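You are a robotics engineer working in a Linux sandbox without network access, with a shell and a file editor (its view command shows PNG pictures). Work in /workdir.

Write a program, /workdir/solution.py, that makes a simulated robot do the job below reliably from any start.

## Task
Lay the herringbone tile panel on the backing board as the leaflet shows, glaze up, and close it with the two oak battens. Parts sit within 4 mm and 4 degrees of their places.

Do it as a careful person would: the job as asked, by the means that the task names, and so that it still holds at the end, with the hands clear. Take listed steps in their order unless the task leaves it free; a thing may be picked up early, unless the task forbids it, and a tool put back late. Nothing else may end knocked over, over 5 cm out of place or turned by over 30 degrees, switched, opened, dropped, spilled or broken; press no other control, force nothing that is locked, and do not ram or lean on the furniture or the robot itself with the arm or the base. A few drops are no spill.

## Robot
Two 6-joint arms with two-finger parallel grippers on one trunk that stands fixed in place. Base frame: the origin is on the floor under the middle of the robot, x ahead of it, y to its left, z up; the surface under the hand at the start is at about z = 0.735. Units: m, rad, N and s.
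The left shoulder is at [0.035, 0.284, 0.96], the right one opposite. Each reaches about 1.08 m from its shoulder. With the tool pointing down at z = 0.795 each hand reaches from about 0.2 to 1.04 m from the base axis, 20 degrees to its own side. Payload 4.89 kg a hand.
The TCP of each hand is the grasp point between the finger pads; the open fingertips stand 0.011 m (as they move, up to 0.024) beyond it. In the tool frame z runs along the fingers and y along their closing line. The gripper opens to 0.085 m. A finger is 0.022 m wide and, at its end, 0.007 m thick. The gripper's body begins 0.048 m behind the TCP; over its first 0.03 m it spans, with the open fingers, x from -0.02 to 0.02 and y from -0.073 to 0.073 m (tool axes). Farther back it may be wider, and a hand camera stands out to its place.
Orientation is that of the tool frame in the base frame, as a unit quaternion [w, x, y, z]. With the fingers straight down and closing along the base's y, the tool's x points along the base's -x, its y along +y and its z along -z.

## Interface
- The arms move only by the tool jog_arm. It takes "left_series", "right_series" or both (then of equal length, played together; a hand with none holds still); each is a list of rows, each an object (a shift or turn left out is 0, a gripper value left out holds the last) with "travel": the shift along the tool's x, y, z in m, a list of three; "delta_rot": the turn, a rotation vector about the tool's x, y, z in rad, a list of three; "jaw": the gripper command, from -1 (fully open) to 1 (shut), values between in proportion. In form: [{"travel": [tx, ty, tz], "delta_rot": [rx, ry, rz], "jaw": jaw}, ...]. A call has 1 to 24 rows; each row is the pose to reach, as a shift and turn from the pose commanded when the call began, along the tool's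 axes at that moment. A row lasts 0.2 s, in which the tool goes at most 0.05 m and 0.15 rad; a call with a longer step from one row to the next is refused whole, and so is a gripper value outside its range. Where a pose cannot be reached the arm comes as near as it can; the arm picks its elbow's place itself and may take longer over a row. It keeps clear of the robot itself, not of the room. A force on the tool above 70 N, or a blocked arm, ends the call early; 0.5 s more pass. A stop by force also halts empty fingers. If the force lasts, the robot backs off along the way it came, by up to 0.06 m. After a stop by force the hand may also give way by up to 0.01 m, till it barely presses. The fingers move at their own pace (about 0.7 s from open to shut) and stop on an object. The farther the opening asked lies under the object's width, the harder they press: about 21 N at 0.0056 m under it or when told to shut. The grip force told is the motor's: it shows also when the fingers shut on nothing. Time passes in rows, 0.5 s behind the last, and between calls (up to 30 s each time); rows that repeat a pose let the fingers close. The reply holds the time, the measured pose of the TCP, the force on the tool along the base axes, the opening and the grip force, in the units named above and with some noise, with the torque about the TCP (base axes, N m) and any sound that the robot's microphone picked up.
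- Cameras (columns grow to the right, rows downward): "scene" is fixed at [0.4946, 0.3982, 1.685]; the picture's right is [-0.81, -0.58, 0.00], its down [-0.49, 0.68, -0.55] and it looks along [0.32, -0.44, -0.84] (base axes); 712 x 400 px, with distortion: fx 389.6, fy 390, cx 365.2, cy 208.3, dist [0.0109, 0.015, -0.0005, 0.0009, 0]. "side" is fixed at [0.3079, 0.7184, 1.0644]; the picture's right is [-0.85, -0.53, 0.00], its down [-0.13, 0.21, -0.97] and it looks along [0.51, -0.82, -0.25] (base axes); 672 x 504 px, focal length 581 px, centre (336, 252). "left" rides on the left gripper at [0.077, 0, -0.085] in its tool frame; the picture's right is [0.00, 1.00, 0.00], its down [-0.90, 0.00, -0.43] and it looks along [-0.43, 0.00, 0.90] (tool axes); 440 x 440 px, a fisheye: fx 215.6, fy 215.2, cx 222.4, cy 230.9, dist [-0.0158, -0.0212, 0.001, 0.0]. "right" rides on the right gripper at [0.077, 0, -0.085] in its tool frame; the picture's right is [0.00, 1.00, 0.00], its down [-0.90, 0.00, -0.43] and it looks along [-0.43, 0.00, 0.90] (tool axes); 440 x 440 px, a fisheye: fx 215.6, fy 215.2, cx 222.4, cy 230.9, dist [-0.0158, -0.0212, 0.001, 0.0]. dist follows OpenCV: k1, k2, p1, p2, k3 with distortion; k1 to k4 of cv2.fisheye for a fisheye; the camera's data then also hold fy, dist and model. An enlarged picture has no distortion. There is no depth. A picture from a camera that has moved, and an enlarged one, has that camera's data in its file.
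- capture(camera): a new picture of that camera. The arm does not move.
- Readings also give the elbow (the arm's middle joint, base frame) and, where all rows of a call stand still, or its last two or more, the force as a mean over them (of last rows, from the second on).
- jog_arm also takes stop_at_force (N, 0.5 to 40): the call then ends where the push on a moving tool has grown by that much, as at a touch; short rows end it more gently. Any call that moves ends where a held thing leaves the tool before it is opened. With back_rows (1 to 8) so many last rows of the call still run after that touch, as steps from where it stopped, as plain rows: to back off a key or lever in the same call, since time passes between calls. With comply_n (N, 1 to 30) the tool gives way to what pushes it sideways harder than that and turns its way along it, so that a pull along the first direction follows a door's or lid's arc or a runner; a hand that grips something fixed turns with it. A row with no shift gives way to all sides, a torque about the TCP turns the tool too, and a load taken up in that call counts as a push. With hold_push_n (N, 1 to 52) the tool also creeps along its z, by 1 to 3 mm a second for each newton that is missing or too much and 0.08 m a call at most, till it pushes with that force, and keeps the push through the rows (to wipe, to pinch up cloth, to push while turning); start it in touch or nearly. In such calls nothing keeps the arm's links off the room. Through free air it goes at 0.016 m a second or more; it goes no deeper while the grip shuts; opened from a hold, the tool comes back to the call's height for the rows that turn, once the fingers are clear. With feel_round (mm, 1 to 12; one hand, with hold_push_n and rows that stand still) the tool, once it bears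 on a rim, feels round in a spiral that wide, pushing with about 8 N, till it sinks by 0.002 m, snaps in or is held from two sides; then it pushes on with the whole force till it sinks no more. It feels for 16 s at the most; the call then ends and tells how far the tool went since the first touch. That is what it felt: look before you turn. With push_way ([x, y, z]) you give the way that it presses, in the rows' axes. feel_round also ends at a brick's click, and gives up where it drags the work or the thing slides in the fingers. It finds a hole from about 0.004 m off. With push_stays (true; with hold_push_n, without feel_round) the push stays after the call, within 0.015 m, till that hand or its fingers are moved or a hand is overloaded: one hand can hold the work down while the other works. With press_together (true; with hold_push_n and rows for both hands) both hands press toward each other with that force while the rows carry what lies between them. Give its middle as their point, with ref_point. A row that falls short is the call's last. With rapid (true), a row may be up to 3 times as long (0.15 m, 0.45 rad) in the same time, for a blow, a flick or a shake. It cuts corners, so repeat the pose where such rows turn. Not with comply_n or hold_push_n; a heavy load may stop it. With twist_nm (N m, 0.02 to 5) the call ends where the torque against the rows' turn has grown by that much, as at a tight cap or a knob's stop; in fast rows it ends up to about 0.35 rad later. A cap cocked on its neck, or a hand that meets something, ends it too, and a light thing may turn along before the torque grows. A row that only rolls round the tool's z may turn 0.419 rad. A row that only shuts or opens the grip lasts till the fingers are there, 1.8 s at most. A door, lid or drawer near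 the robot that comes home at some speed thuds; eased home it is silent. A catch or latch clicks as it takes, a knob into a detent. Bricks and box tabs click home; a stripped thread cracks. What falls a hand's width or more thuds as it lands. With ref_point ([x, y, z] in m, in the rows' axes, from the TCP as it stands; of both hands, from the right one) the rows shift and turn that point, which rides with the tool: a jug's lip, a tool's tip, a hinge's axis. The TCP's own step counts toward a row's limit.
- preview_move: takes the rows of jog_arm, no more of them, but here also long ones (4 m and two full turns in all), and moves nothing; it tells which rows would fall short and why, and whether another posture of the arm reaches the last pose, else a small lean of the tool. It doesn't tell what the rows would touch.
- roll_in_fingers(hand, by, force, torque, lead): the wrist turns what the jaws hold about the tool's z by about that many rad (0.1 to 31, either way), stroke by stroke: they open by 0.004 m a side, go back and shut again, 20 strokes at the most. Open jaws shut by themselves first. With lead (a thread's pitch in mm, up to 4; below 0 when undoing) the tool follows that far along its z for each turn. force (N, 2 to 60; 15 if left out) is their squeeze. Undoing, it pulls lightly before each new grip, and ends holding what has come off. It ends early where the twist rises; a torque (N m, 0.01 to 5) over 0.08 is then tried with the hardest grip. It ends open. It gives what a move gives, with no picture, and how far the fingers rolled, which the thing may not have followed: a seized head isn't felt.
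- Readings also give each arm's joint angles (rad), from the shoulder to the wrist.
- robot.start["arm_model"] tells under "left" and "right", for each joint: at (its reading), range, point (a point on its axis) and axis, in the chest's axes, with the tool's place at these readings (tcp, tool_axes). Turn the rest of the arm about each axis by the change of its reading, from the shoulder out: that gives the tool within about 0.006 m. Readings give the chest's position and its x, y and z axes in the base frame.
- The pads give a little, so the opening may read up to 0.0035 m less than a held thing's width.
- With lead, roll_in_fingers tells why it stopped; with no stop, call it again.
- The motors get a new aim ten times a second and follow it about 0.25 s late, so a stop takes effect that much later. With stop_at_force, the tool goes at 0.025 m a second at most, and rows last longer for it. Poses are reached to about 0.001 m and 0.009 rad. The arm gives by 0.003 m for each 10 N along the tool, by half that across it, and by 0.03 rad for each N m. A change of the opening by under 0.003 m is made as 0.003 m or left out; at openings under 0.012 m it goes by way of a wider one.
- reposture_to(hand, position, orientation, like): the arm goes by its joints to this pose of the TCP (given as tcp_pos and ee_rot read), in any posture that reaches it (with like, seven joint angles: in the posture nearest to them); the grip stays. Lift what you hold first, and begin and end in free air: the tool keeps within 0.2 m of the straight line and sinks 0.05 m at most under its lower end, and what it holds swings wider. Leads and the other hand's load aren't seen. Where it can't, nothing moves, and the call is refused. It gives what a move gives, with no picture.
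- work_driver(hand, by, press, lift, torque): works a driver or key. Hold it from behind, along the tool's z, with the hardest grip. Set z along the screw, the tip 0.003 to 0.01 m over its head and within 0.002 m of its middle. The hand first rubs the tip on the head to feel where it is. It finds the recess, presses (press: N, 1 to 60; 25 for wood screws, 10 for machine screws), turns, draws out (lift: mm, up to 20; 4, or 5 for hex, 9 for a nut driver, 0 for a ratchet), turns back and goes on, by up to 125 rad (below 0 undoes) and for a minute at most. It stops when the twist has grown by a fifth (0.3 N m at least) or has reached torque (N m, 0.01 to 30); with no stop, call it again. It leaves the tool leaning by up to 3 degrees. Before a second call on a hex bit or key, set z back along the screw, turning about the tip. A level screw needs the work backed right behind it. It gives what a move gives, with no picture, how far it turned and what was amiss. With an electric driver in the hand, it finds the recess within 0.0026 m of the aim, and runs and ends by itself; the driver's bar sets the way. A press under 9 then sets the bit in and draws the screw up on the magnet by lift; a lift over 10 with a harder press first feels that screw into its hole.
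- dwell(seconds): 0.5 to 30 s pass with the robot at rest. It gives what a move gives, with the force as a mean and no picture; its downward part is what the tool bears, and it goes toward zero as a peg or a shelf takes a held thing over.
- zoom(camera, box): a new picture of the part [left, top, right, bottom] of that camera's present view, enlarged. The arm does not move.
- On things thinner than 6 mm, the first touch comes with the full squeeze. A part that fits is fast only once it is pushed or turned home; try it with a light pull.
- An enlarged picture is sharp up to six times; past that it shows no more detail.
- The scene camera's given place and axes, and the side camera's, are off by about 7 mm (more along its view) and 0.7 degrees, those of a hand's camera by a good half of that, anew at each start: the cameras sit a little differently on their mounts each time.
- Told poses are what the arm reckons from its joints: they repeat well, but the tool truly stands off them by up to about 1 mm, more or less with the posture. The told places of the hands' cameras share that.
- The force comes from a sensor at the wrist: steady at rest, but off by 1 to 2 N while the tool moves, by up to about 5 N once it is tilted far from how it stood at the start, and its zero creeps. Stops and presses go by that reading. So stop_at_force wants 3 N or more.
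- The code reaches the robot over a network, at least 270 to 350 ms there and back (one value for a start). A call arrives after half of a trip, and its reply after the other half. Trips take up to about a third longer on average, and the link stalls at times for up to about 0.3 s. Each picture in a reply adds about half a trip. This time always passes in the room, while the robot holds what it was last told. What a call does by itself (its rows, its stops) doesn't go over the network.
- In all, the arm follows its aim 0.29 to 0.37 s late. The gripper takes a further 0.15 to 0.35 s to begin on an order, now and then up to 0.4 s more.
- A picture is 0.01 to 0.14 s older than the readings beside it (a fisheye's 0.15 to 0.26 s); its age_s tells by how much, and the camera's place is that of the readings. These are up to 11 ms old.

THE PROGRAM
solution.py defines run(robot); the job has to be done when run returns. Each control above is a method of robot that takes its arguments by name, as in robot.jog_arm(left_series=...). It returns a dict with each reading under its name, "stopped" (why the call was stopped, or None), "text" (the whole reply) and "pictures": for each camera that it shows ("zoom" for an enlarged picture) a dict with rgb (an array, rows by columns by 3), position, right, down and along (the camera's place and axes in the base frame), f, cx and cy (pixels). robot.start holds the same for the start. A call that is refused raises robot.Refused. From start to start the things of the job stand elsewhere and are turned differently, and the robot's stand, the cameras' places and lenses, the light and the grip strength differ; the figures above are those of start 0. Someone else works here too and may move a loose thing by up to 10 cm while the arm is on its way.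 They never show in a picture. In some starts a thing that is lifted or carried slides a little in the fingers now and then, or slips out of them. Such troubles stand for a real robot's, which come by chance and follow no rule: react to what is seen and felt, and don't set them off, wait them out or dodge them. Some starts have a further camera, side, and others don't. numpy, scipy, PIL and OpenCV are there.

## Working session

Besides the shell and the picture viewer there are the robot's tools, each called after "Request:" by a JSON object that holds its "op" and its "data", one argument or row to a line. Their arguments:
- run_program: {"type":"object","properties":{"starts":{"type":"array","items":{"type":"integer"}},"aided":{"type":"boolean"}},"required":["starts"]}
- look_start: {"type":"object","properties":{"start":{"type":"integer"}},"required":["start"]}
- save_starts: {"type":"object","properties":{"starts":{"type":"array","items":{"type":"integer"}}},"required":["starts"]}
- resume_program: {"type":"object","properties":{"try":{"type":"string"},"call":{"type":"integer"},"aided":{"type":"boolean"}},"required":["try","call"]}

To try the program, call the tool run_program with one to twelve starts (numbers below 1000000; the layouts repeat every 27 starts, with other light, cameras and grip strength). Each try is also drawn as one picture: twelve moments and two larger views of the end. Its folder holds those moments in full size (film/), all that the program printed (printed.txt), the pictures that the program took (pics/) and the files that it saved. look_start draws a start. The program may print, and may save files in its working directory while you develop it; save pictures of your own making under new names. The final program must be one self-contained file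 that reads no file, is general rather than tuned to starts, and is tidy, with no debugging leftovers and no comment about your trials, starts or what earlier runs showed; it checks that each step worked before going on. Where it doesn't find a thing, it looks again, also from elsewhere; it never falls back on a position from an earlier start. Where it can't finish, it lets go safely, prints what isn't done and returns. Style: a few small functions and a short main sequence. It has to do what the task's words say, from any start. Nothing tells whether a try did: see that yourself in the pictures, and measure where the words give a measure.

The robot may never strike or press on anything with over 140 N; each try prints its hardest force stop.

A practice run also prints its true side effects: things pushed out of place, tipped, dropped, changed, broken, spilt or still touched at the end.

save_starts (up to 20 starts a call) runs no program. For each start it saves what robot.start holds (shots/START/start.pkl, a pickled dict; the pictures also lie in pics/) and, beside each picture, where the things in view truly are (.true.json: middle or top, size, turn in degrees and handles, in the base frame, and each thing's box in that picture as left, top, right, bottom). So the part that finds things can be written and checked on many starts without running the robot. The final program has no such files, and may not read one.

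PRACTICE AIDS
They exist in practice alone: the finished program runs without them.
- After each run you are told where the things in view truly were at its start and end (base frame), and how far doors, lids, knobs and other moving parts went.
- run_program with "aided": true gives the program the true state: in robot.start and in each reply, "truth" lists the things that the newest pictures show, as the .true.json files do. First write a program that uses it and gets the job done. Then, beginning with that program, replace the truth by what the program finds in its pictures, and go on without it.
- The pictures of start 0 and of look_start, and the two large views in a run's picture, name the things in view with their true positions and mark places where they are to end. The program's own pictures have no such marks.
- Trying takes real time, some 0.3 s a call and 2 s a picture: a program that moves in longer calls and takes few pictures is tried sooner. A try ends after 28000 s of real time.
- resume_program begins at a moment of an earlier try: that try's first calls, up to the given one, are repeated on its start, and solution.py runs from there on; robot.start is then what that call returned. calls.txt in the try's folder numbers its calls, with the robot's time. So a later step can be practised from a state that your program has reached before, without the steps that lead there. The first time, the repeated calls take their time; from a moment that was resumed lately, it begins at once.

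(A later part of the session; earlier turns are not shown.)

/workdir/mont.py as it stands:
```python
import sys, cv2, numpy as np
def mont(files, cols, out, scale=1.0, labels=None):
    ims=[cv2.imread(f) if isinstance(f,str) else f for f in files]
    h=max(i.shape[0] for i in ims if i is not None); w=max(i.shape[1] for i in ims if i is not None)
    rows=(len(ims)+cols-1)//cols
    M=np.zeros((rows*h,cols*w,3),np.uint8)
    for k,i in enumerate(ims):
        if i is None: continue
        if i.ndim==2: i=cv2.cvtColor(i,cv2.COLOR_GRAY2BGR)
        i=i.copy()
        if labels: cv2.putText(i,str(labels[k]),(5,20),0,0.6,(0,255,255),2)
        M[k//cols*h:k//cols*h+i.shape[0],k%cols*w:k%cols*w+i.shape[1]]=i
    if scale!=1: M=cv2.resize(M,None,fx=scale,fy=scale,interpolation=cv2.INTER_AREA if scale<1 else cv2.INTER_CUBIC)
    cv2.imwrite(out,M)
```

View /workdir/runs/004_start0/pics/001_zoom.png

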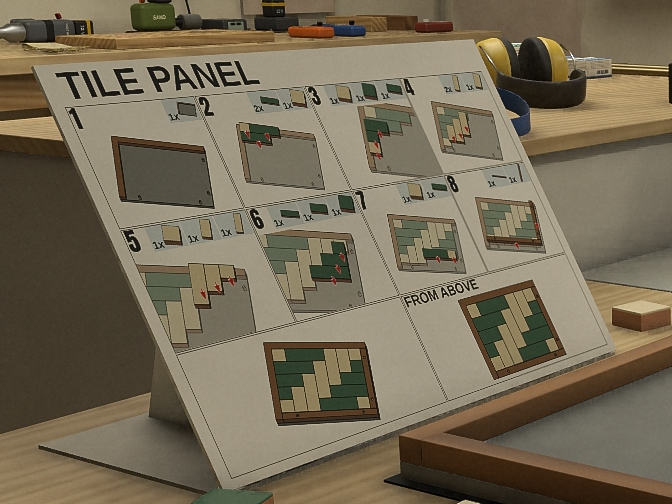

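View /workdir/runs/004_start0/pics/002_zoom.png

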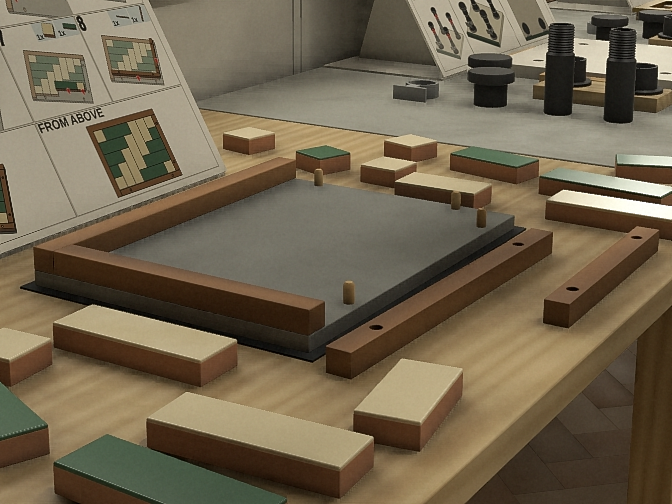

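View /workdir/runs/004_start0/pics/005_zoom.png

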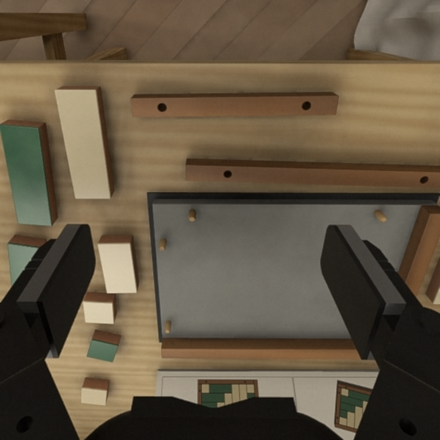

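View /workdir/runs/004_start0/film.png

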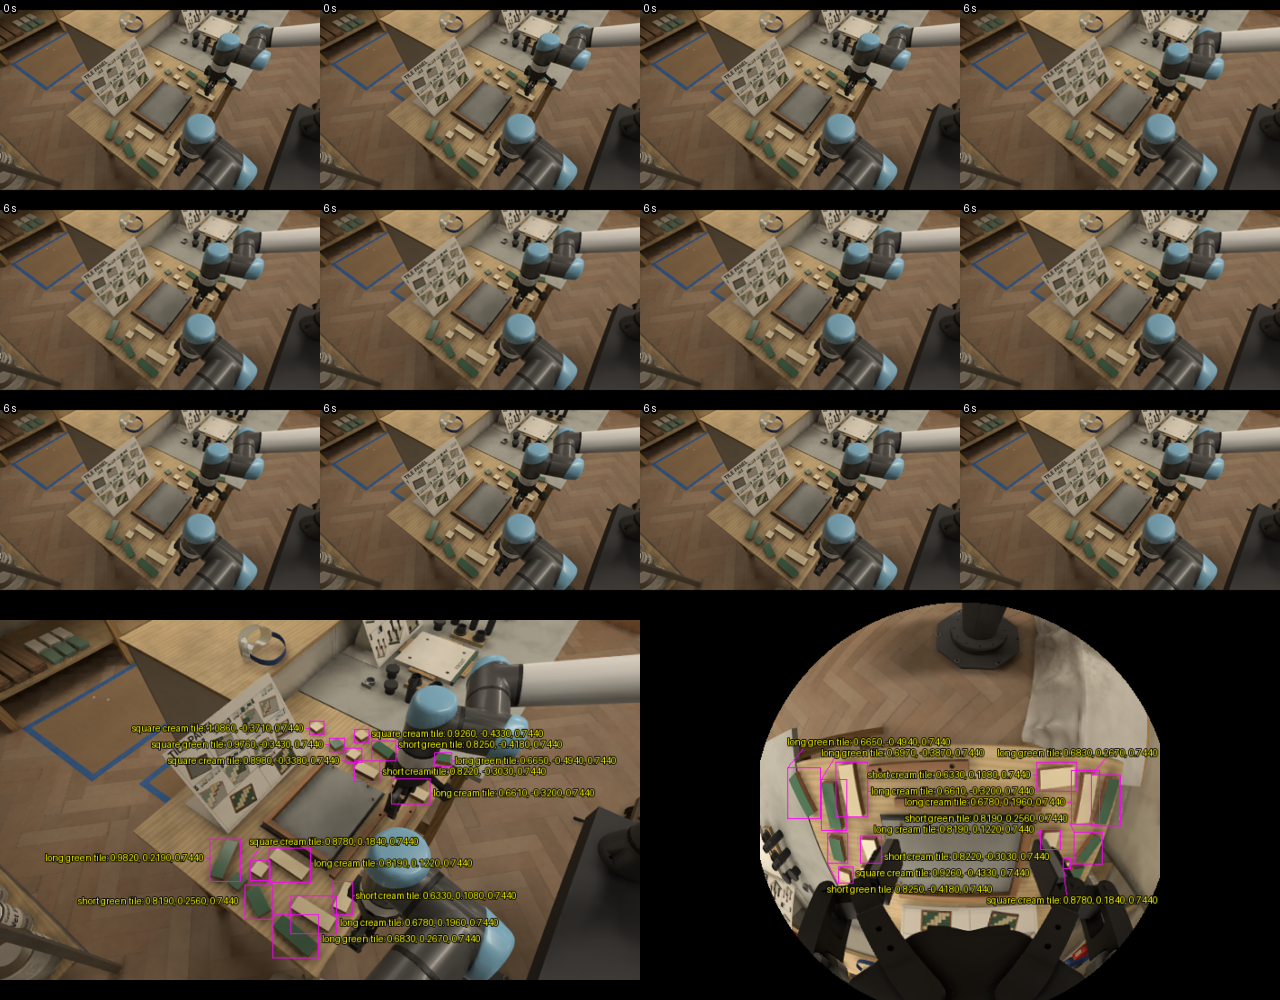

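```bash
cd /workdir; cat > solution.py <<'EOF'
import numpy as np, time
def run(robot):
    for y in (135,185,235):
        for x in (58,130,195):
            r=robot.zoom(camera='side', box=[x,y,x+112,y+84])
EOF
python3 -c "
from mont import *
mont([f'shots/{i}/pics/000_side.png' for i in range(27)],6,'v/sides.png',0.48,list(range(27)))
import pickle
for i in range(30):
    d=pickle.load(open(f'shots/{i}/start.pkl','rb'))
    p=d['pictures']
    print(i,d['left_tcp_pos'],d['right_tcp_pos'],p['side']['position'] if 'side' in p else None,p['scene']['rgb'].shape,p['left']['rgb'].shape,p['left']['f'],p['left'].get('model'),p['right']['f'])
"
```

```text
0 [0.5247, 0.1978, 1.0097] [0.6133, -0.1972, 0.9782] [0.3079 0.7184 1.0644] (400, 712, 3) (440, 440, 3) 215.6 fisheye 215.6
1 [0.6118, 0.4098, 0.9918] [0.5588, -0.0432, 1.0689] [-0.2754 -1.7815  1.5885] (400, 712, 3) (440, 440, 3) 215.6 fisheye 215.6
2 [0.4904, 0.3595, 1.0253] [0.5331, -0.1737, 1.0851] [0.2415 0.7216 1.0814] (400, 712, 3) (440, 440, 3) 215.6 fisheye 215.6
3 [0.5695, 0.2252, 1.0371] [0.6186, -0.2041, 1.0371] [0.5312 0.7841 1.0762] (400, 712, 3) (440, 440, 3) 215.6 fisheye 215.6
4 [0.5586, 0.3212, 1.0431] [0.6084, -0.2159, 1.0289] [-0.1655  0.8057  1.3146] (400, 712, 3) (440, 440, 3) 215.6 fisheye 215.6
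5 [0.6534, 0.3946, 1.0067] [0.5187, -0.2132, 1.0164] [0.1404 0.6419 1.1673] (400, 712, 3) (440, 440, 3) 215.6 fisheye 215.6
6 [0.6171, 0.3329, 1.0209] [0.6279, -0.1692, 1.0762] [0.638  0.8551 1.2085] (400, 712, 3) (440, 440, 3) 215.6 fisheye 215.6
7 [0.6069, 0.3476, 1.0467] [0.547, -0.1221, 1.0183] [0.365  0.8766 1.1995] (400, 712, 3) (440, 440, 3) 215.6 fisheye 215.6
8 [0.6099, 0.3126, 1.0564] [0.5732, -0.1942, 1.0745] [0.1276 0.5833 1.0795] (400, 712, 3) (440, 440, 3) 215.6 fisheye 215.6
9 [0.6393, 0.3219, 1.0303] [0.6193, -0.1773, 1.0237] [ 0.3209 -1.6497  1.4866] (400, 712, 3) (440, 440, 3) 215.6 fisheye 215.6
10 [0.5655, 0.2811, 1.0535] [0.6473, -0.2692, 0.9832] [0.5111 0.7192 1.3034] (400, 712, 3) (440, 440, 3) 215.6 fisheye 215.6
11 [0.5082, 0.3076, 0.9847] [0.628, -0.1525, 1.0335] [0.1361 0.6527 1.1441] (400, 712, 3) (440, 440, 3) 215.6 fisheye 215.6
12 [0.6379, 0.371, 1.0083] [0.6178, -0.1695, 1.0041] [ 0.243  -0.7439  1.2767] (400, 712, 3) (440, 440, 3) 215.6 fisheye 215.6
13 [0.5341, 0.3727, 1.046] [0.6383, -0.0917, 1.0154] [0.2402 0.8276 1.0965] (400, 712, 3) (440, 440, 3) 215.6 fisheye 215.6
14 [0.6129, 0.3066, 1.0687] [0.7003, -0.2545, 1.0023] [0.2316 0.6542 1.2168] (400, 712, 3) (440, 440, 3) 215.6 fisheye 215.6
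15 [0.6722, 0.3424, 1.0616] [0.6738, -0.2432, 1.0084] [ 0.2062 -0.8031  1.1663] (400, 712, 3) (440, 440, 3) 215.6 fisheye 215.6
16 [0.5886, 0.3732, 1.0765] [0.6414, -0.0786, 0.98] [ 0.5497 -0.9661  1.2291] (400, 712, 3) (440, 440, 3) 215.6 fisheye 215.6
17 [0.6879, 0.3363, 1.0258] [0.6175, -0.311, 0.9784] [0.3121 0.7024 1.1004] (400, 712, 3) (440, 440, 3) 215.6 fisheye 215.6
18 [0.5851, 0.2762, 1.0501] [0.6329, -0.2411, 1.0486] [0.4476 0.8303 1.1155] (400, 712, 3) (440, 440, 3) 215.6 fisheye 215.6
19 [0.6671, 0.4032, 1.0188] [0.6114, -0.1462, 1.0281] [0.2791 0.7542 1.1545] (400, 712, 3) (440, 440, 3) 215.6 fisheye 215.6
20 [0.5689, 0.2886, 1.0804] [0.5802, -0.1261, 1.052] [0.4396 0.8295 1.0867] (400, 712, 3) (440, 440, 3) 215.6 fisheye 215.6
21 [0.6824, 0.3692, 0.9848] [0.6496, -0.2666, 0.9873] [0.1985 0.6978 1.0661] (400, 712, 3) (440, 440, 3) 215.6 fisheye 215.6
22 [0.5806, 0.2653, 1.0261] [0.5225, -0.2012, 1.0624] [ 0.3283 -0.9575  1.1097] (400, 712, 3) (440, 440, 3) 215.6 fisheye 215.6
23 [0.5958, 0.3213, 0.9895] [0.6051, -0.2017, 0.9792] [0.6453 0.8227 1.2015] (400, 712, 3) (440, 440, 3) 215.6 fisheye 215.6
24 [0.6887, 0.2736, 1.0124] [0.5815, -0.1803, 1.0364] [ 0.4431 -1.03    1.2534] (400, 712, 3) (440, 440, 3) 215.6 fisheye 215.6
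25 [0.5352, 0.3638, 1.0711] [0.5466, -0.1236, 1.0524] [-0.2655 -1.3065  1.5318] (400, 712, 3) (440, 440, 3) 215.6 fisheye 215.6
26 [0.7097, 0.285, 0.978] [0.6402, -0.2873, 0.9981] [ 0.3568 -1.25    1.3703] (400, 712, 3) (440, 440, 3) 215.6 fisheye 215.6
27 [0.6879, 0.2588, 1.0299] [0.5665, -0.257, 1.0473] [-0.0203  0.8115  1.4238] (400, 712, 3) (440, 440, 3) 215.6 fisheye 215.6
28 [0.5039, 0.3756, 1.0208] [0.6304, -0.1575, 1.0281] [0.1638 0.7097 1.1355] (400, 712, 3) (440, 440, 3) 215.6 fisheye 215.6
29 [0.6297, 0.3198, 1.0075] [0.5515, -0.1003, 0.9838] [0.2719 0.7347 1.1085] (400, 712, 3) (440, 440, 3) 215.6 fisheye 215.6
```

Request:
{"op": "run_program", "data": {
  "starts": [0]
}}

```text
start 0: the program ran to its end; ended at 5 s after 9 calls; force stops 0; side effects: none; picture: runs/005_start0/film.png
truly, at the start (base frame, m): long cream tile middle [0.819, 0.122, 0.744], turned 1.0 degrees; long cream tile middle [0.661, -0.32, 0.744], turned 0.0 degrees; long cream tile middle [0.678, 0.196, 0.744], turned 4.0 degrees; long green tile middle [0.697, -0.387, 0.744], turned -5.0 degrees; long green tile middle [0.683, 0.267, 0.744], turned -3.0 degrees; long green tile middle [0.665, -0.494, 0.744], turned 21.0 degrees; long green tile middle [0.982, 0.219, 0.744], turned -69.0 degrees; short cream tile middle [0.822, -0.303, 0.744], turned 1.0 degrees; short cream tile middle [0.633, 0.108, 0.744], turned -81.0 degrees; short green tile middle [0.825, -0.418, 0.744], turned -10.0 degrees; short green tile middle [0.819, 0.256, 0.744], turned -23.0 degrees; square cream tile middle [1.086, -0.371, 0.744], turned -100.0 degrees; square cream tile middle [0.926, -0.433, 0.744], turned -105.0 degrees; square cream tile middle [0.898, -0.338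, 0.744], turned -94.0 degrees; square cream tile middle [0.878, 0.184, 0.744], turned 4.0 degrees; square green tile middle [0.976, -0.343, 0.744], turned 71.0 degrees
truly, at the end (base frame, m): long cream tile middle [0.819, 0.122, 0.744], turned 1.0 degrees; long cream tile middle [0.661, -0.32, 0.744], turned 0.0 degrees; long cream tile middle [0.678, 0.196, 0.744], turned 4.0 degrees; long green tile middle [0.697, -0.387, 0.744], turned -5.0 degrees; long green tile middle [0.683, 0.267, 0.744], turned -3.0 degrees; long green tile middle [0.665, -0.494, 0.744], turned 21.0 degrees; long green tile middle [0.982, 0.219, 0.744], turned -69.0 degrees; short cream tile middle [0.822, -0.303, 0.744], turned 1.0 degrees; short cream tile middle [0.633, 0.108, 0.744], turned -81.0 degrees; short green tile middle [0.825, -0.418, 0.744], turned -10.0 degrees; short green tile middle [0.819, 0.256, 0.744], turned -23.0 degrees; square cream tile middle [1.086, -0.371, 0.744], turned -100.0 degrees; square cream tile middle [0.926, -0.433, 0.744], turned -105.0 degrees; square cream tile middle [0.898, -0.338, 0.744], turned -94.0 degrees; square cream tile middle [0.878, 0.184, 0.744], turned 4.0 degrees; square green tile middle [0.976, -0.343, 0.744], turned 71.0 degrees
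```

View /workdir/v/sides.png

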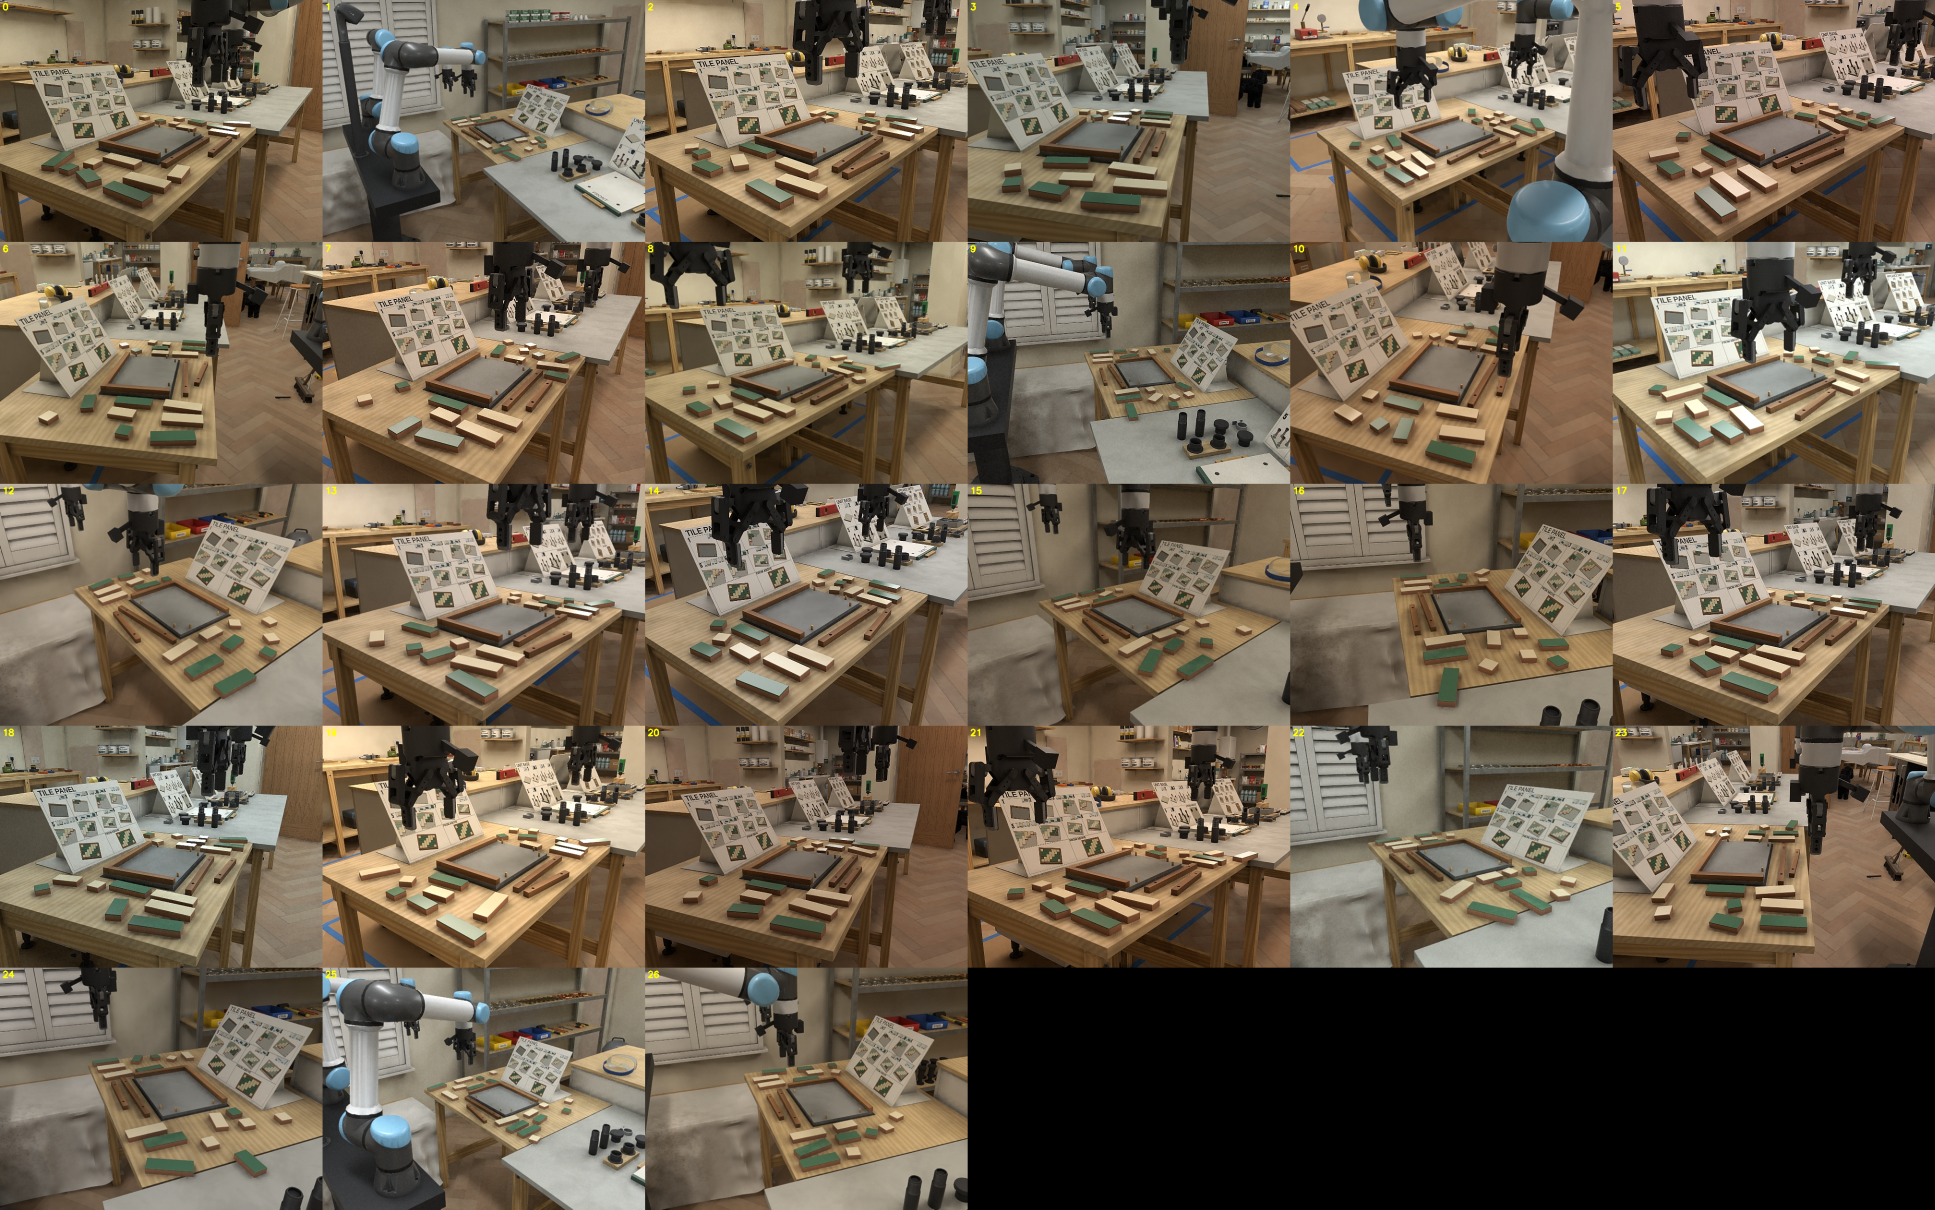

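```bash
cd /workdir; cat > leaf.py <<'EOF'
import cv2, json, numpy as np
d='runs/005_start0/pics/'
F,cx,cy=580.7,336,252
# leaflet corners in the 2.52x zoom
z=lambda x,y:((x-729.1)/1463.4*F+cx,(y-332.6)/1463.4*F+cy)
src=np.float32([z(35,66),z(474,40),z(615,350),z(222,490)])
W,H=2000,1414
Hm=cv2.getPerspectiveTransform(np.float32([[0,0],[W,0],[W,H],[0,H]]),src)
acc=np.zeros((H,W,3)); wt=np.zeros((H,W))
for i in range(1,10):
    im=cv2.imread(d+f'{i:03d}_zoom.png'); j=json.load(open(d+f'{i:03d}_zoom.json'))
    K=np.array([[j['f']/F,0,j['cx']-cx*j['f']/F],[0,j['f']/F,j['cy']-cy*j['f']/F],[0,0,1]])
    m=np.zeros(im.shape[:2],np.uint8); m[1:-1,1:-1]=1; m=cv2.distanceTransform(m,cv2.DIST_L2,3)**3
    a=cv2.warpPerspective(im,K@Hm,(W,H),flags=cv2.INTER_CUBIC|cv2.WARP_INVERSE_MAP); b=cv2.warpPerspective(m,K@Hm,(W,H),flags=cv2.INTER_LINEAR|cv2.WARP_INVERSE_MAP)
    acc+=a*b[...,None]; wt+=b
o=acc/np.maximum(wt,1e-6)[...,None]
cv2.imwrite('v/leaflet.png',np.clip(o*1.5,0,255).astype(np.uint8))
EOF
python3 leaf.py
```

```text
(no output)
```

View /workdir/v/leaflet.png

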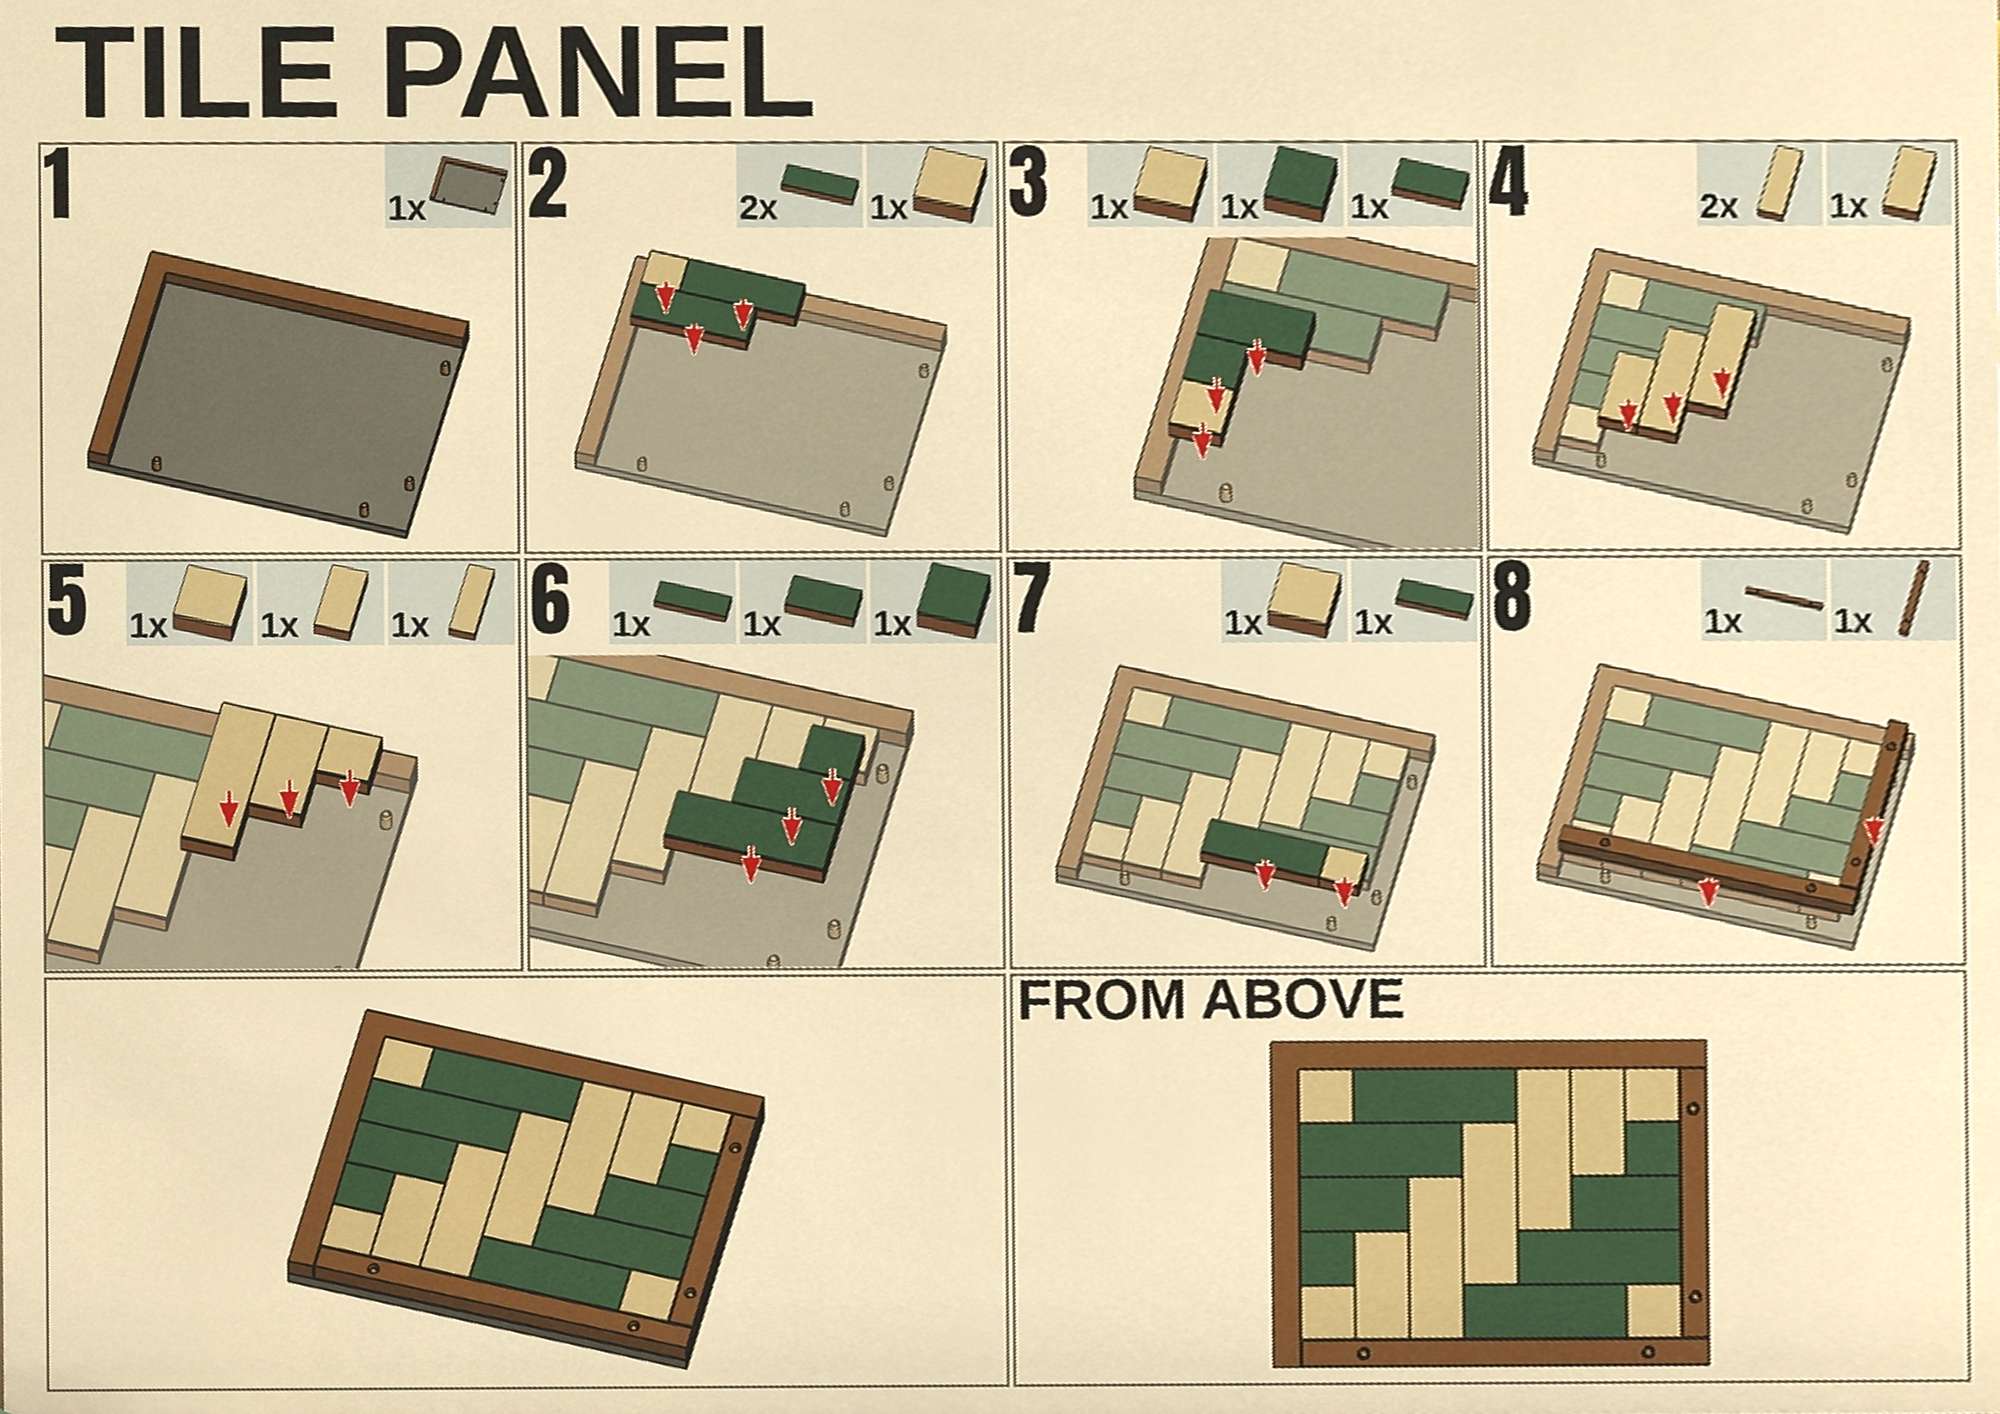

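```bash
cd /workdir
cat > tr.py <<'EOF'
import json,glob,numpy as np
def truth(i):
    seen={}
    for f in glob.glob(f'/workdir/shots/{i}/pics/*.true.json'):
        for t in json.load(open(f))['things']:
            seen[(t['name'],tuple(t['centre']))]=t
    return list(seen.values())
def corners(t):
    a=np.radians(t['yaw']); R=np.array([[np.cos(a),-np.sin(a)],[np.sin(a),np.cos(a)]])
    return np.array([[1,1],[-1,1],[-1,-1],[1,-1]])*np.array(t['size'][:2])/2@R.T+t['centre'][:2]
EOF
python3 - <<'EOF'
from tr import *
import cv2
from mont import mont
ims=[]
for i in range(30):
    T=truth(i)
    def pd(A,B):
        return min(min(-cv2.pointPolygonTest(np.float32(B*1000),tuple(map(float,p*1000)),True) for p in A),min(-cv2.pointPolygonTest(np.float32(A*1000),tuple(map(float,p*1000)),True) for p in B))
    g=sorted(pd(corners(a),corners(b)) for k,a in enumerate(T) for b in T[:k])
    r=sorted([(round(min(np.hypot(t['centre'][0]-.06,t['centre'][1]-s) for s in(.42,-.42)),3),t['name'][:5]) for t in T])[::-1]
    ys=[t['centre'][1] for t in T]
    print(i,len(T),set(tuple(t['foot_top_z']) for t in T),np.round(g[:3]),r[:4],min(ys),max(ys),min(t['centre'][0] for t in T))
    im=np.full((280,480,3),255,np.uint8)
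    P=lambda p:np.int32(np.c_[240-p[:,1]*400,(1.2-p[:,0])*400])
    for t in T: cv2.fillPoly(im,[P(corners(t))],(60,140,60) if 'green' in t['name'] else (100,190,220))
    for s in(.42,-.42): cv2.circle(im,tuple(map(int,P(np.array([[.06,s]]))[0])),int(.915*400),(0,0,255))
    cv2.rectangle(im,(0,0),(479,279),(0,0,0)); ims.append(im)
mont(ims[:28],4,'v/layouts.png',0.8,list(range(28)))
EOF
```

```text
0 16 {(0.735, 0.753)} [18. 21. 23.] [(np.float64(1.027), 'squar'), (np.float64(0.944), 'long '), (np.float64(0.919), 'squar'), (np.float64(0.866), 'squar')] -0.494 0.267 0.633
1 16 {(0.735, 0.753)} [18. 19. 21.] [(np.float64(1.032), 'squar'), (np.float64(0.948), 'short'), (np.float64(0.885), 'squar'), (np.float64(0.883), 'squar')] -0.326 0.414 0.634
2 16 {(0.735, 0.753)} [23. 25. 26.] [(np.float64(1.025), 'squar'), (np.float64(0.995), 'short'), (np.float64(0.927), 'squar'), (np.float64(0.915), 'squar')] -0.449 0.326 0.66
3 16 {(0.735, 0.753)} [21. 21. 24.] [(np.float64(0.961), 'squar'), (np.float64(0.944), 'squar'), (np.float64(0.883), 'squar'), (np.float64(0.881), 'squar')] -0.469 0.269 0.645
4 16 {(0.735, 0.753)} [19. 21. 22.] [(np.float64(0.936), 'short'), (np.float64(0.913), 'long '), (np.float64(0.873), 'squar'), (np.float64(0.837), 'squar')] -0.446 0.312 0.667
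5 16 {(0.735, 0.753)} [20. 20. 22.] [(np.float64(0.928), 'squar'), (np.float64(0.914), 'short'), (np.float64(0.838), 'short'), (np.float64(0.831), 'squar')] -0.448 0.312 0.657
6 16 {(0.735, 0.753)} [15. 17. 20.] [(np.float64(1.016), 'squar'), (np.float64(0.961), 'squar'), (np.float64(0.949), 'short'), (np.float64(0.891), 'squar')] -0.424 0.316 0.666
7 16 {(0.735, 0.753)} [16. 22. 22.] [(np.float64(1.015), 'squar'), (np.float64(0.886), 'long '), (np.float64(0.88), 'squar'), (np.float64(0.807), 'short')] -0.34 0.416 0.62
8 16 {(0.735, 0.753)} [21. 22. 26.] [(np.float64(1.007), 'squar'), (np.float64(0.963), 'squar'), (np.float64(0.919), 'short'), (np.float64(0.837), 'long ')] -0.552 0.226 0.614
9 16 {(0.735, 0.753)} [20. 23. 25.] [(np.float64(0.954), 'short'), (np.float64(0.935), 'short'), (np.float64(0.917), 'squar'), (np.float64(0.848), 'squar')] -0.443 0.315 0.663
10 16 {(0.735, 0.753)} [21. 22. 23.] [(np.float64(0.999), 'squar'), (np.float64(0.983), 'squar'), (np.float64(0.97), 'short'), (np.float64(0.918), 'squar')] -0.498 0.262 0.675
11 16 {(0.735, 0.753)} [17. 17. 18.] [(np.float64(0.948), 'squar'), (np.float64(0.903), 'long '), (np.float64(0.891), 'squar'), (np.float64(0.876), 'squar')] -0.394 0.373 0.623
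12 16 {(0.735, 0.753)} [20. 25. 27.] [(np.float64(0.985), 'squar'), (np.float64(0.897), 'squar'), (np.float64(0.895), 'squar'), (np.float64(0.881), 'squar')] -0.452 0.319 0.674
13 16 {(0.735, 0.753)} [17. 18. 21.] [(np.float64(0.961), 'short'), (np.float64(0.939), 'long '), (np.float64(0.936), 'squar'), (np.float64(0.909), 'squar')] -0.383 0.374 0.645
14 16 {(0.735, 0.753)} [17. 18. 19.] [(np.float64(0.944), 'short'), (np.float64(0.908), 'squar'), (np.float64(0.879), 'squar'), (np.float64(0.861), 'long ')] -0.463 0.264 0.66
15 16 {(0.735, 0.753)} [13. 17. 19.] [(np.float64(0.996), 'squar'), (np.float64(0.939), 'squar'), (np.float64(0.935), 'squar'), (np.float64(0.844), 'short')] -0.45 0.317 0.648
16 16 {(0.735, 0.753)} [22. 26. 30.] [(np.float64(0.956), 'short'), (np.float64(0.949), 'short'), (np.float64(0.929), 'squar'), (np.float64(0.914), 'squar')] -0.401 0.373 0.665
17 16 {(0.735, 0.753)} [16. 21. 21.] [(np.float64(0.989), 'squar'), (np.float64(0.934), 'squar'), (np.float64(0.881), 'squar'), (np.float64(0.879), 'squar')] -0.518 0.225 0.658
18 16 {(0.735, 0.753)} [15. 16. 18.] [(np.float64(1.003), 'short'), (np.float64(0.982), 'squar'), (np.float64(0.909), 'squar'), (np.float64(0.901), 'squar')] -0.437 0.314 0.661
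19 16 {(0.735, 0.753)} [17. 18. 19.] [(np.float64(1.037), 'long '), (np.float64(0.927), 'squar'), (np.float64(0.926), 'squar'), (np.float64(0.916), 'squar')] -0.443 0.326 0.64
20 16 {(0.735, 0.753)} [18. 18. 20.] [(np.float64(0.95), 'squar'), (np.float64(0.935), 'short'), (np.float64(0.934), 'squar'), (np.float64(0.847), 'squar')] -0.452 0.323 0.658
21 16 {(0.735, 0.753)} [16. 18. 19.] [(np.float64(0.969), 'squar'), (np.float64(0.963), 'squar'), (np.float64(0.926), 'squar'), (np.float64(0.862), 'squar')] -0.552 0.217 0.589
22 16 {(0.735, 0.753)} [16. 20. 22.] [(np.float64(0.966), 'squar'), (np.float64(0.93), 'squar'), (np.float64(0.921), 'squar'), (np.float64(0.873), 'squar')] -0.504 0.258 0.665
23 16 {(0.735, 0.753)} [21. 21. 25.] [(np.float64(0.994), 'short'), (np.float64(0.977), 'squar'), (np.float64(0.933), 'squar'), (np.float64(0.909), 'squar')] -0.442 0.31 0.643
24 16 {(0.735, 0.753)} [21. 23. 26.] [(np.float64(1.023), 'squar'), (np.float64(1.016), 'short'), (np.float64(0.937), 'squar'), (np.float64(0.898), 'squar')] -0.585 0.227 0.656
25 16 {(0.735, 0.753)} [19. 20. 22.] [(np.float64(1.059), 'squar'), (np.float64(1.013), 'squar'), (np.float64(0.949), 'squar'), (np.float64(0.934), 'short')] -0.453 0.32 0.639
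26 16 {(0.735, 0.753)} [17. 19. 20.] [(np.float64(0.994), 'squar'), (np.float64(0.976), 'squar'), (np.float64(0.896), 'squar'), (np.float64(0.891), 'short')] -0.514 0.21 0.663
27 16 {(0.735, 0.753)} [18. 21. 23.] [(np.float64(1.027), 'squar'), (np.float64(0.944), 'long '), (np.float64(0.919), 'squar'), (np.float64(0.866), 'squar')] -0.494 0.267 0.633
28 16 {(0.735, 0.753)} [18. 19. 21.] [(np.float64(1.032), 'squar'), (np.float64(0.948), 'short'), (np.float64(0.885), 'squar'), (np.float64(0.883), 'squar')] -0.326 0.414 0.634
29 16 {(0.735, 0.753)} [23. 25. 26.] [(np.float64(1.025), 'squar'), (np.float64(0.995), 'short'), (np.float64(0.927), 'squar'), (np.float64(0.915), 'squar')] -0.449 0.326 0.66
```

View /workdir/v/layouts.png

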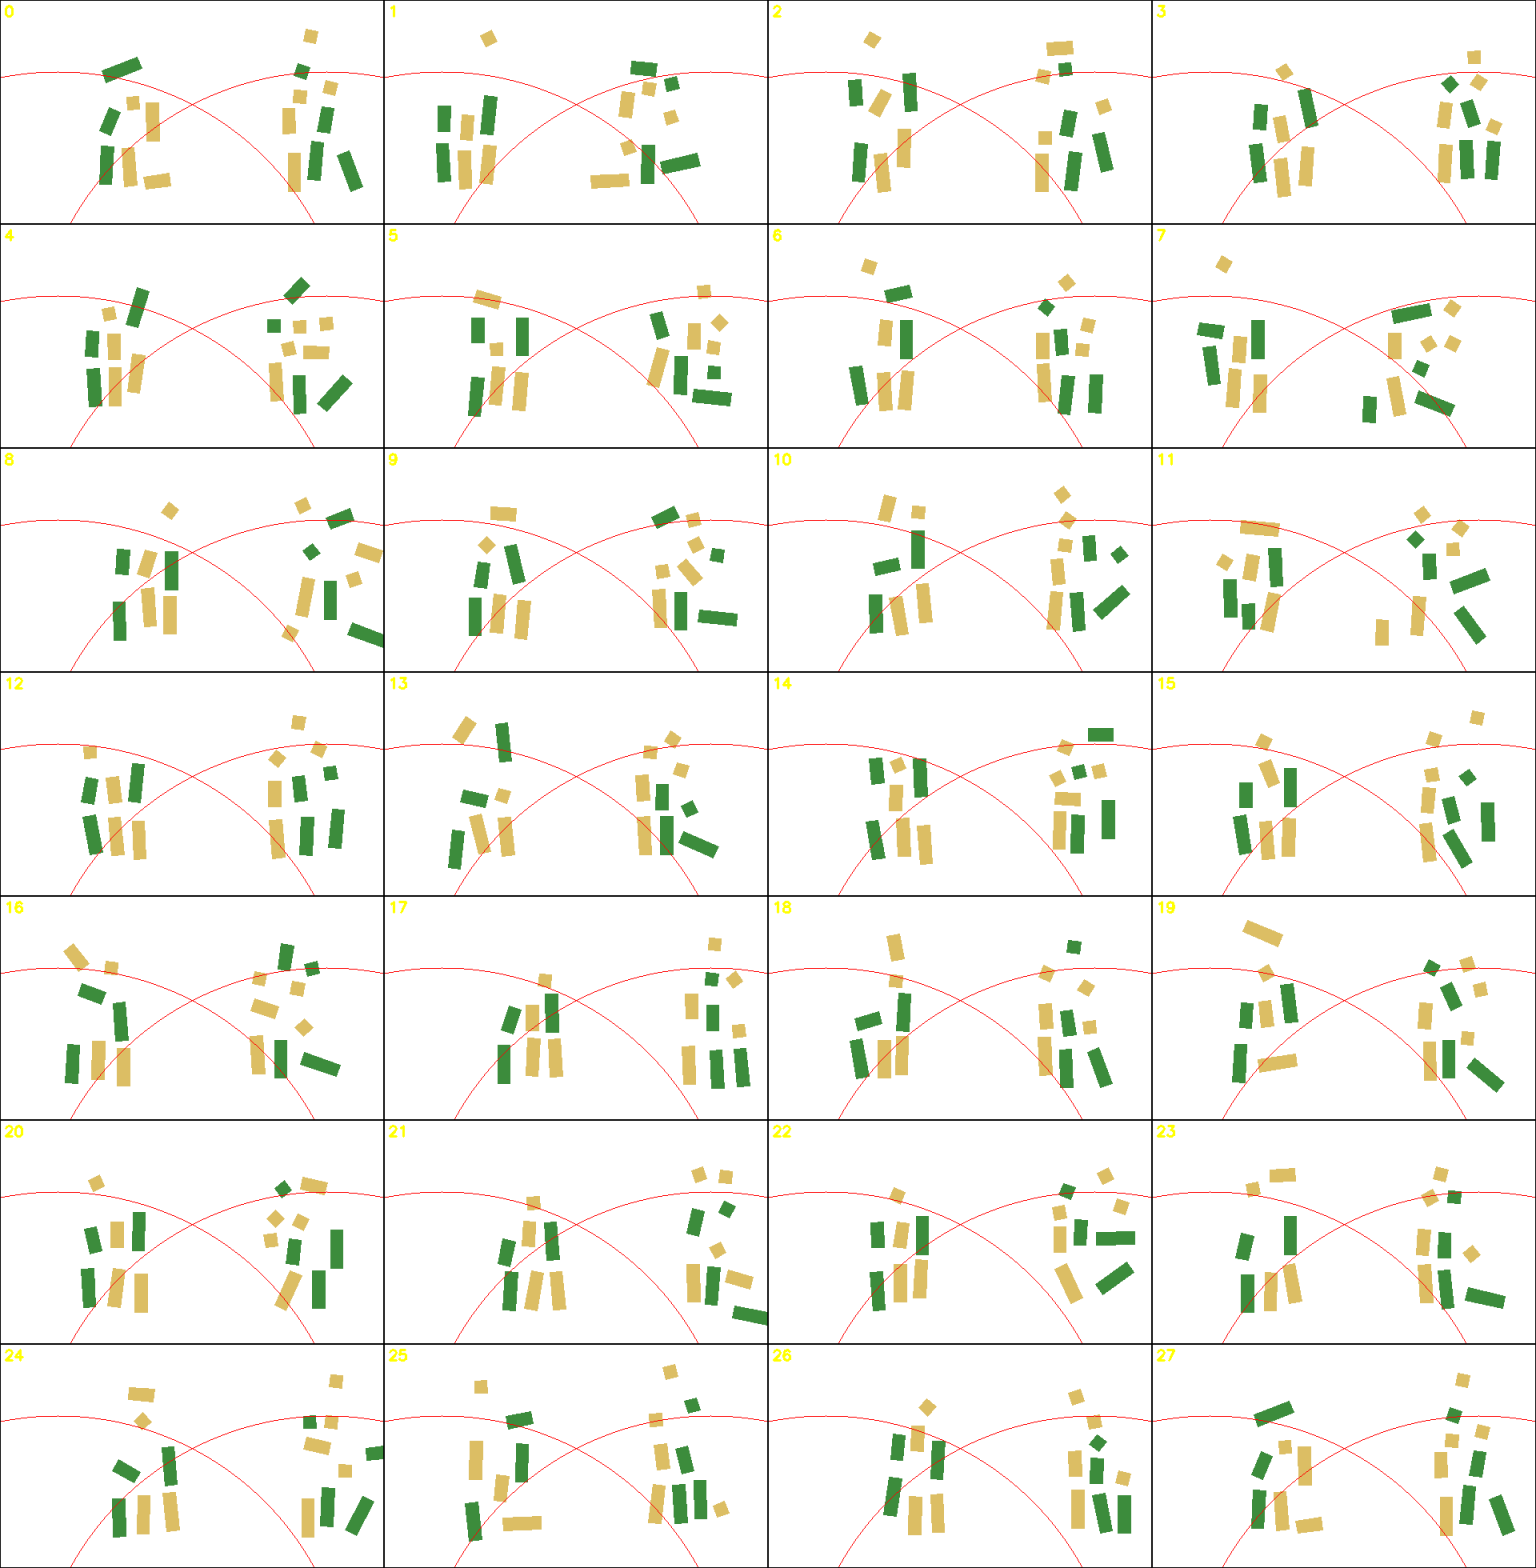

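```bash
cd /workdir; cat > lib0.py <<'EOF'
import numpy as np, time, pickle
from scipy.spatial.transform import Rotation as Rot
DOWN=np.diag([-1.,1,-1])
def rz(a): return Rot.from_rotvec([0,0,a]).as_matrix()
def rv(v): return Rot.from_rotvec(v).as_matrix()
class Hand:
    def __init__(s,robot,side):
        s.robot,s.side=robot,side; s.read(robot.start)
    def read(s,r):
        s.r=r; s.p=np.array(r[s.side+'_tcp_pos']); w,x,y,z=r[s.side+'_ee_rot']; s.R=Rot.from_quat([x,y,z,w]).as_matrix()
        s.gap=r[s.side+'_finger_gap']; s.q=np.array(r[s.side+'_joint angles']); s.f=np.array(r[s.side+'_wrist_force'])
    def jog(s,rows,**o):
        r=s.robot.jog_arm(**{s.side+'_series':rows},**o); s.read(r); return r
    def go(s,p=None,R=None,jaw=None,step=0.04,hold=0,**o):
        p=s.p if p is None else np.array(p,float); R=s.R if R is None else R
        while True:
            t=s.R.T@(p-s.p); w=Rot.from_matrix(s.R.T@R).as_rotvec()
            n=max(1,int(np.ceil(max(np.linalg.norm(t)/step,np.linalg.norm(w)/0.14))))
            ks=(list(range(1,n+1))+[n]*hold)[:24]
            rows=[{'travel':list(t*k/n),'delta_rot':list(w*k/n)} for k in ks]
            if jaw is not None: rows[0]['jaw']=jaw
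            r=s.jog(rows,**o)
            if n<=24 or r['stopped']: break
        print(s.side,'t',r['clock'],'err',np.round((s.p-p)*1000,1),np.round(Rot.from_matrix(s.R@R.T).as_rotvec(),4),'gap',s.gap,'f',s.f,'q',s.q,r['stopped'],[k+':'+str(v) for k,v in r.items() if not k.startswith(('left_','right_','chest','text','truth','pictures','stopped','clock','right joints allow','left joints allow'))])
        return r
def project(c,P):
    d=np.array(P)-c['position']; x,y,z=d@c['right'],d@c['down'],d@c['along']
    return np.array([c['cx']+c['f']*x/z,c['cy']+c['f']*y/z])
EOF
cat > e1.py <<'EOF'
def run(robot):
    L,Rr=Hand(robot,'left'),Hand(robot,'right')
    t0=time.time()
    c=robot.start['pictures']['side']
    def zs(P,w=60):
        u,v=project(c,P); robot.zoom(camera='side',box=[int(u-w),int(v-w*.75),int(u+w),int(v+w*.75)])
    L.go([0.55,0.40,0.93],rz(-1.0)@DOWN,jaw=-1)
    robot.capture(camera='side'); 
    L.go(R=rz(0.55)@DOWN,jaw=0,hold=3)
    robot.capture(camera='side'); zs(L.p,90)
    L.go(jaw=1,hold=4); zs(L.p,90); robot.capture(camera='left')
    for j in (0.8,0.6,0.4,0.2,0,-0.2,-0.4,-0.6,-0.8,-1): L.go(jaw=j)
    for H,s in ((L,1),(Rr,-1)):
        y=0.22 if s>0 else -0.38
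        H.go([0.78,y,0.98],DOWN,jaw=-1); robot.capture(camera=H.side); robot.zoom(camera=H.side,box=[100,60,340,300])
        H.go([0.92,y,0.98],DOWN); robot.capture(camera=H.side)
        H.go([0.75,y,0.98],rz(-s*1.57)@DOWN); robot.capture(camera=H.side)
        H.go([0.6,s*0.45,1.0],DOWN)
    Rr.go([0.8,-0.12,0.98],DOWN); robot.capture(camera='right'); robot.zoom(camera='right',box=[100,60,340,300])
    print(time.time()-t0)
EOF
cat lib0.py e1.py > solution.py
```

```text
(no output)
```

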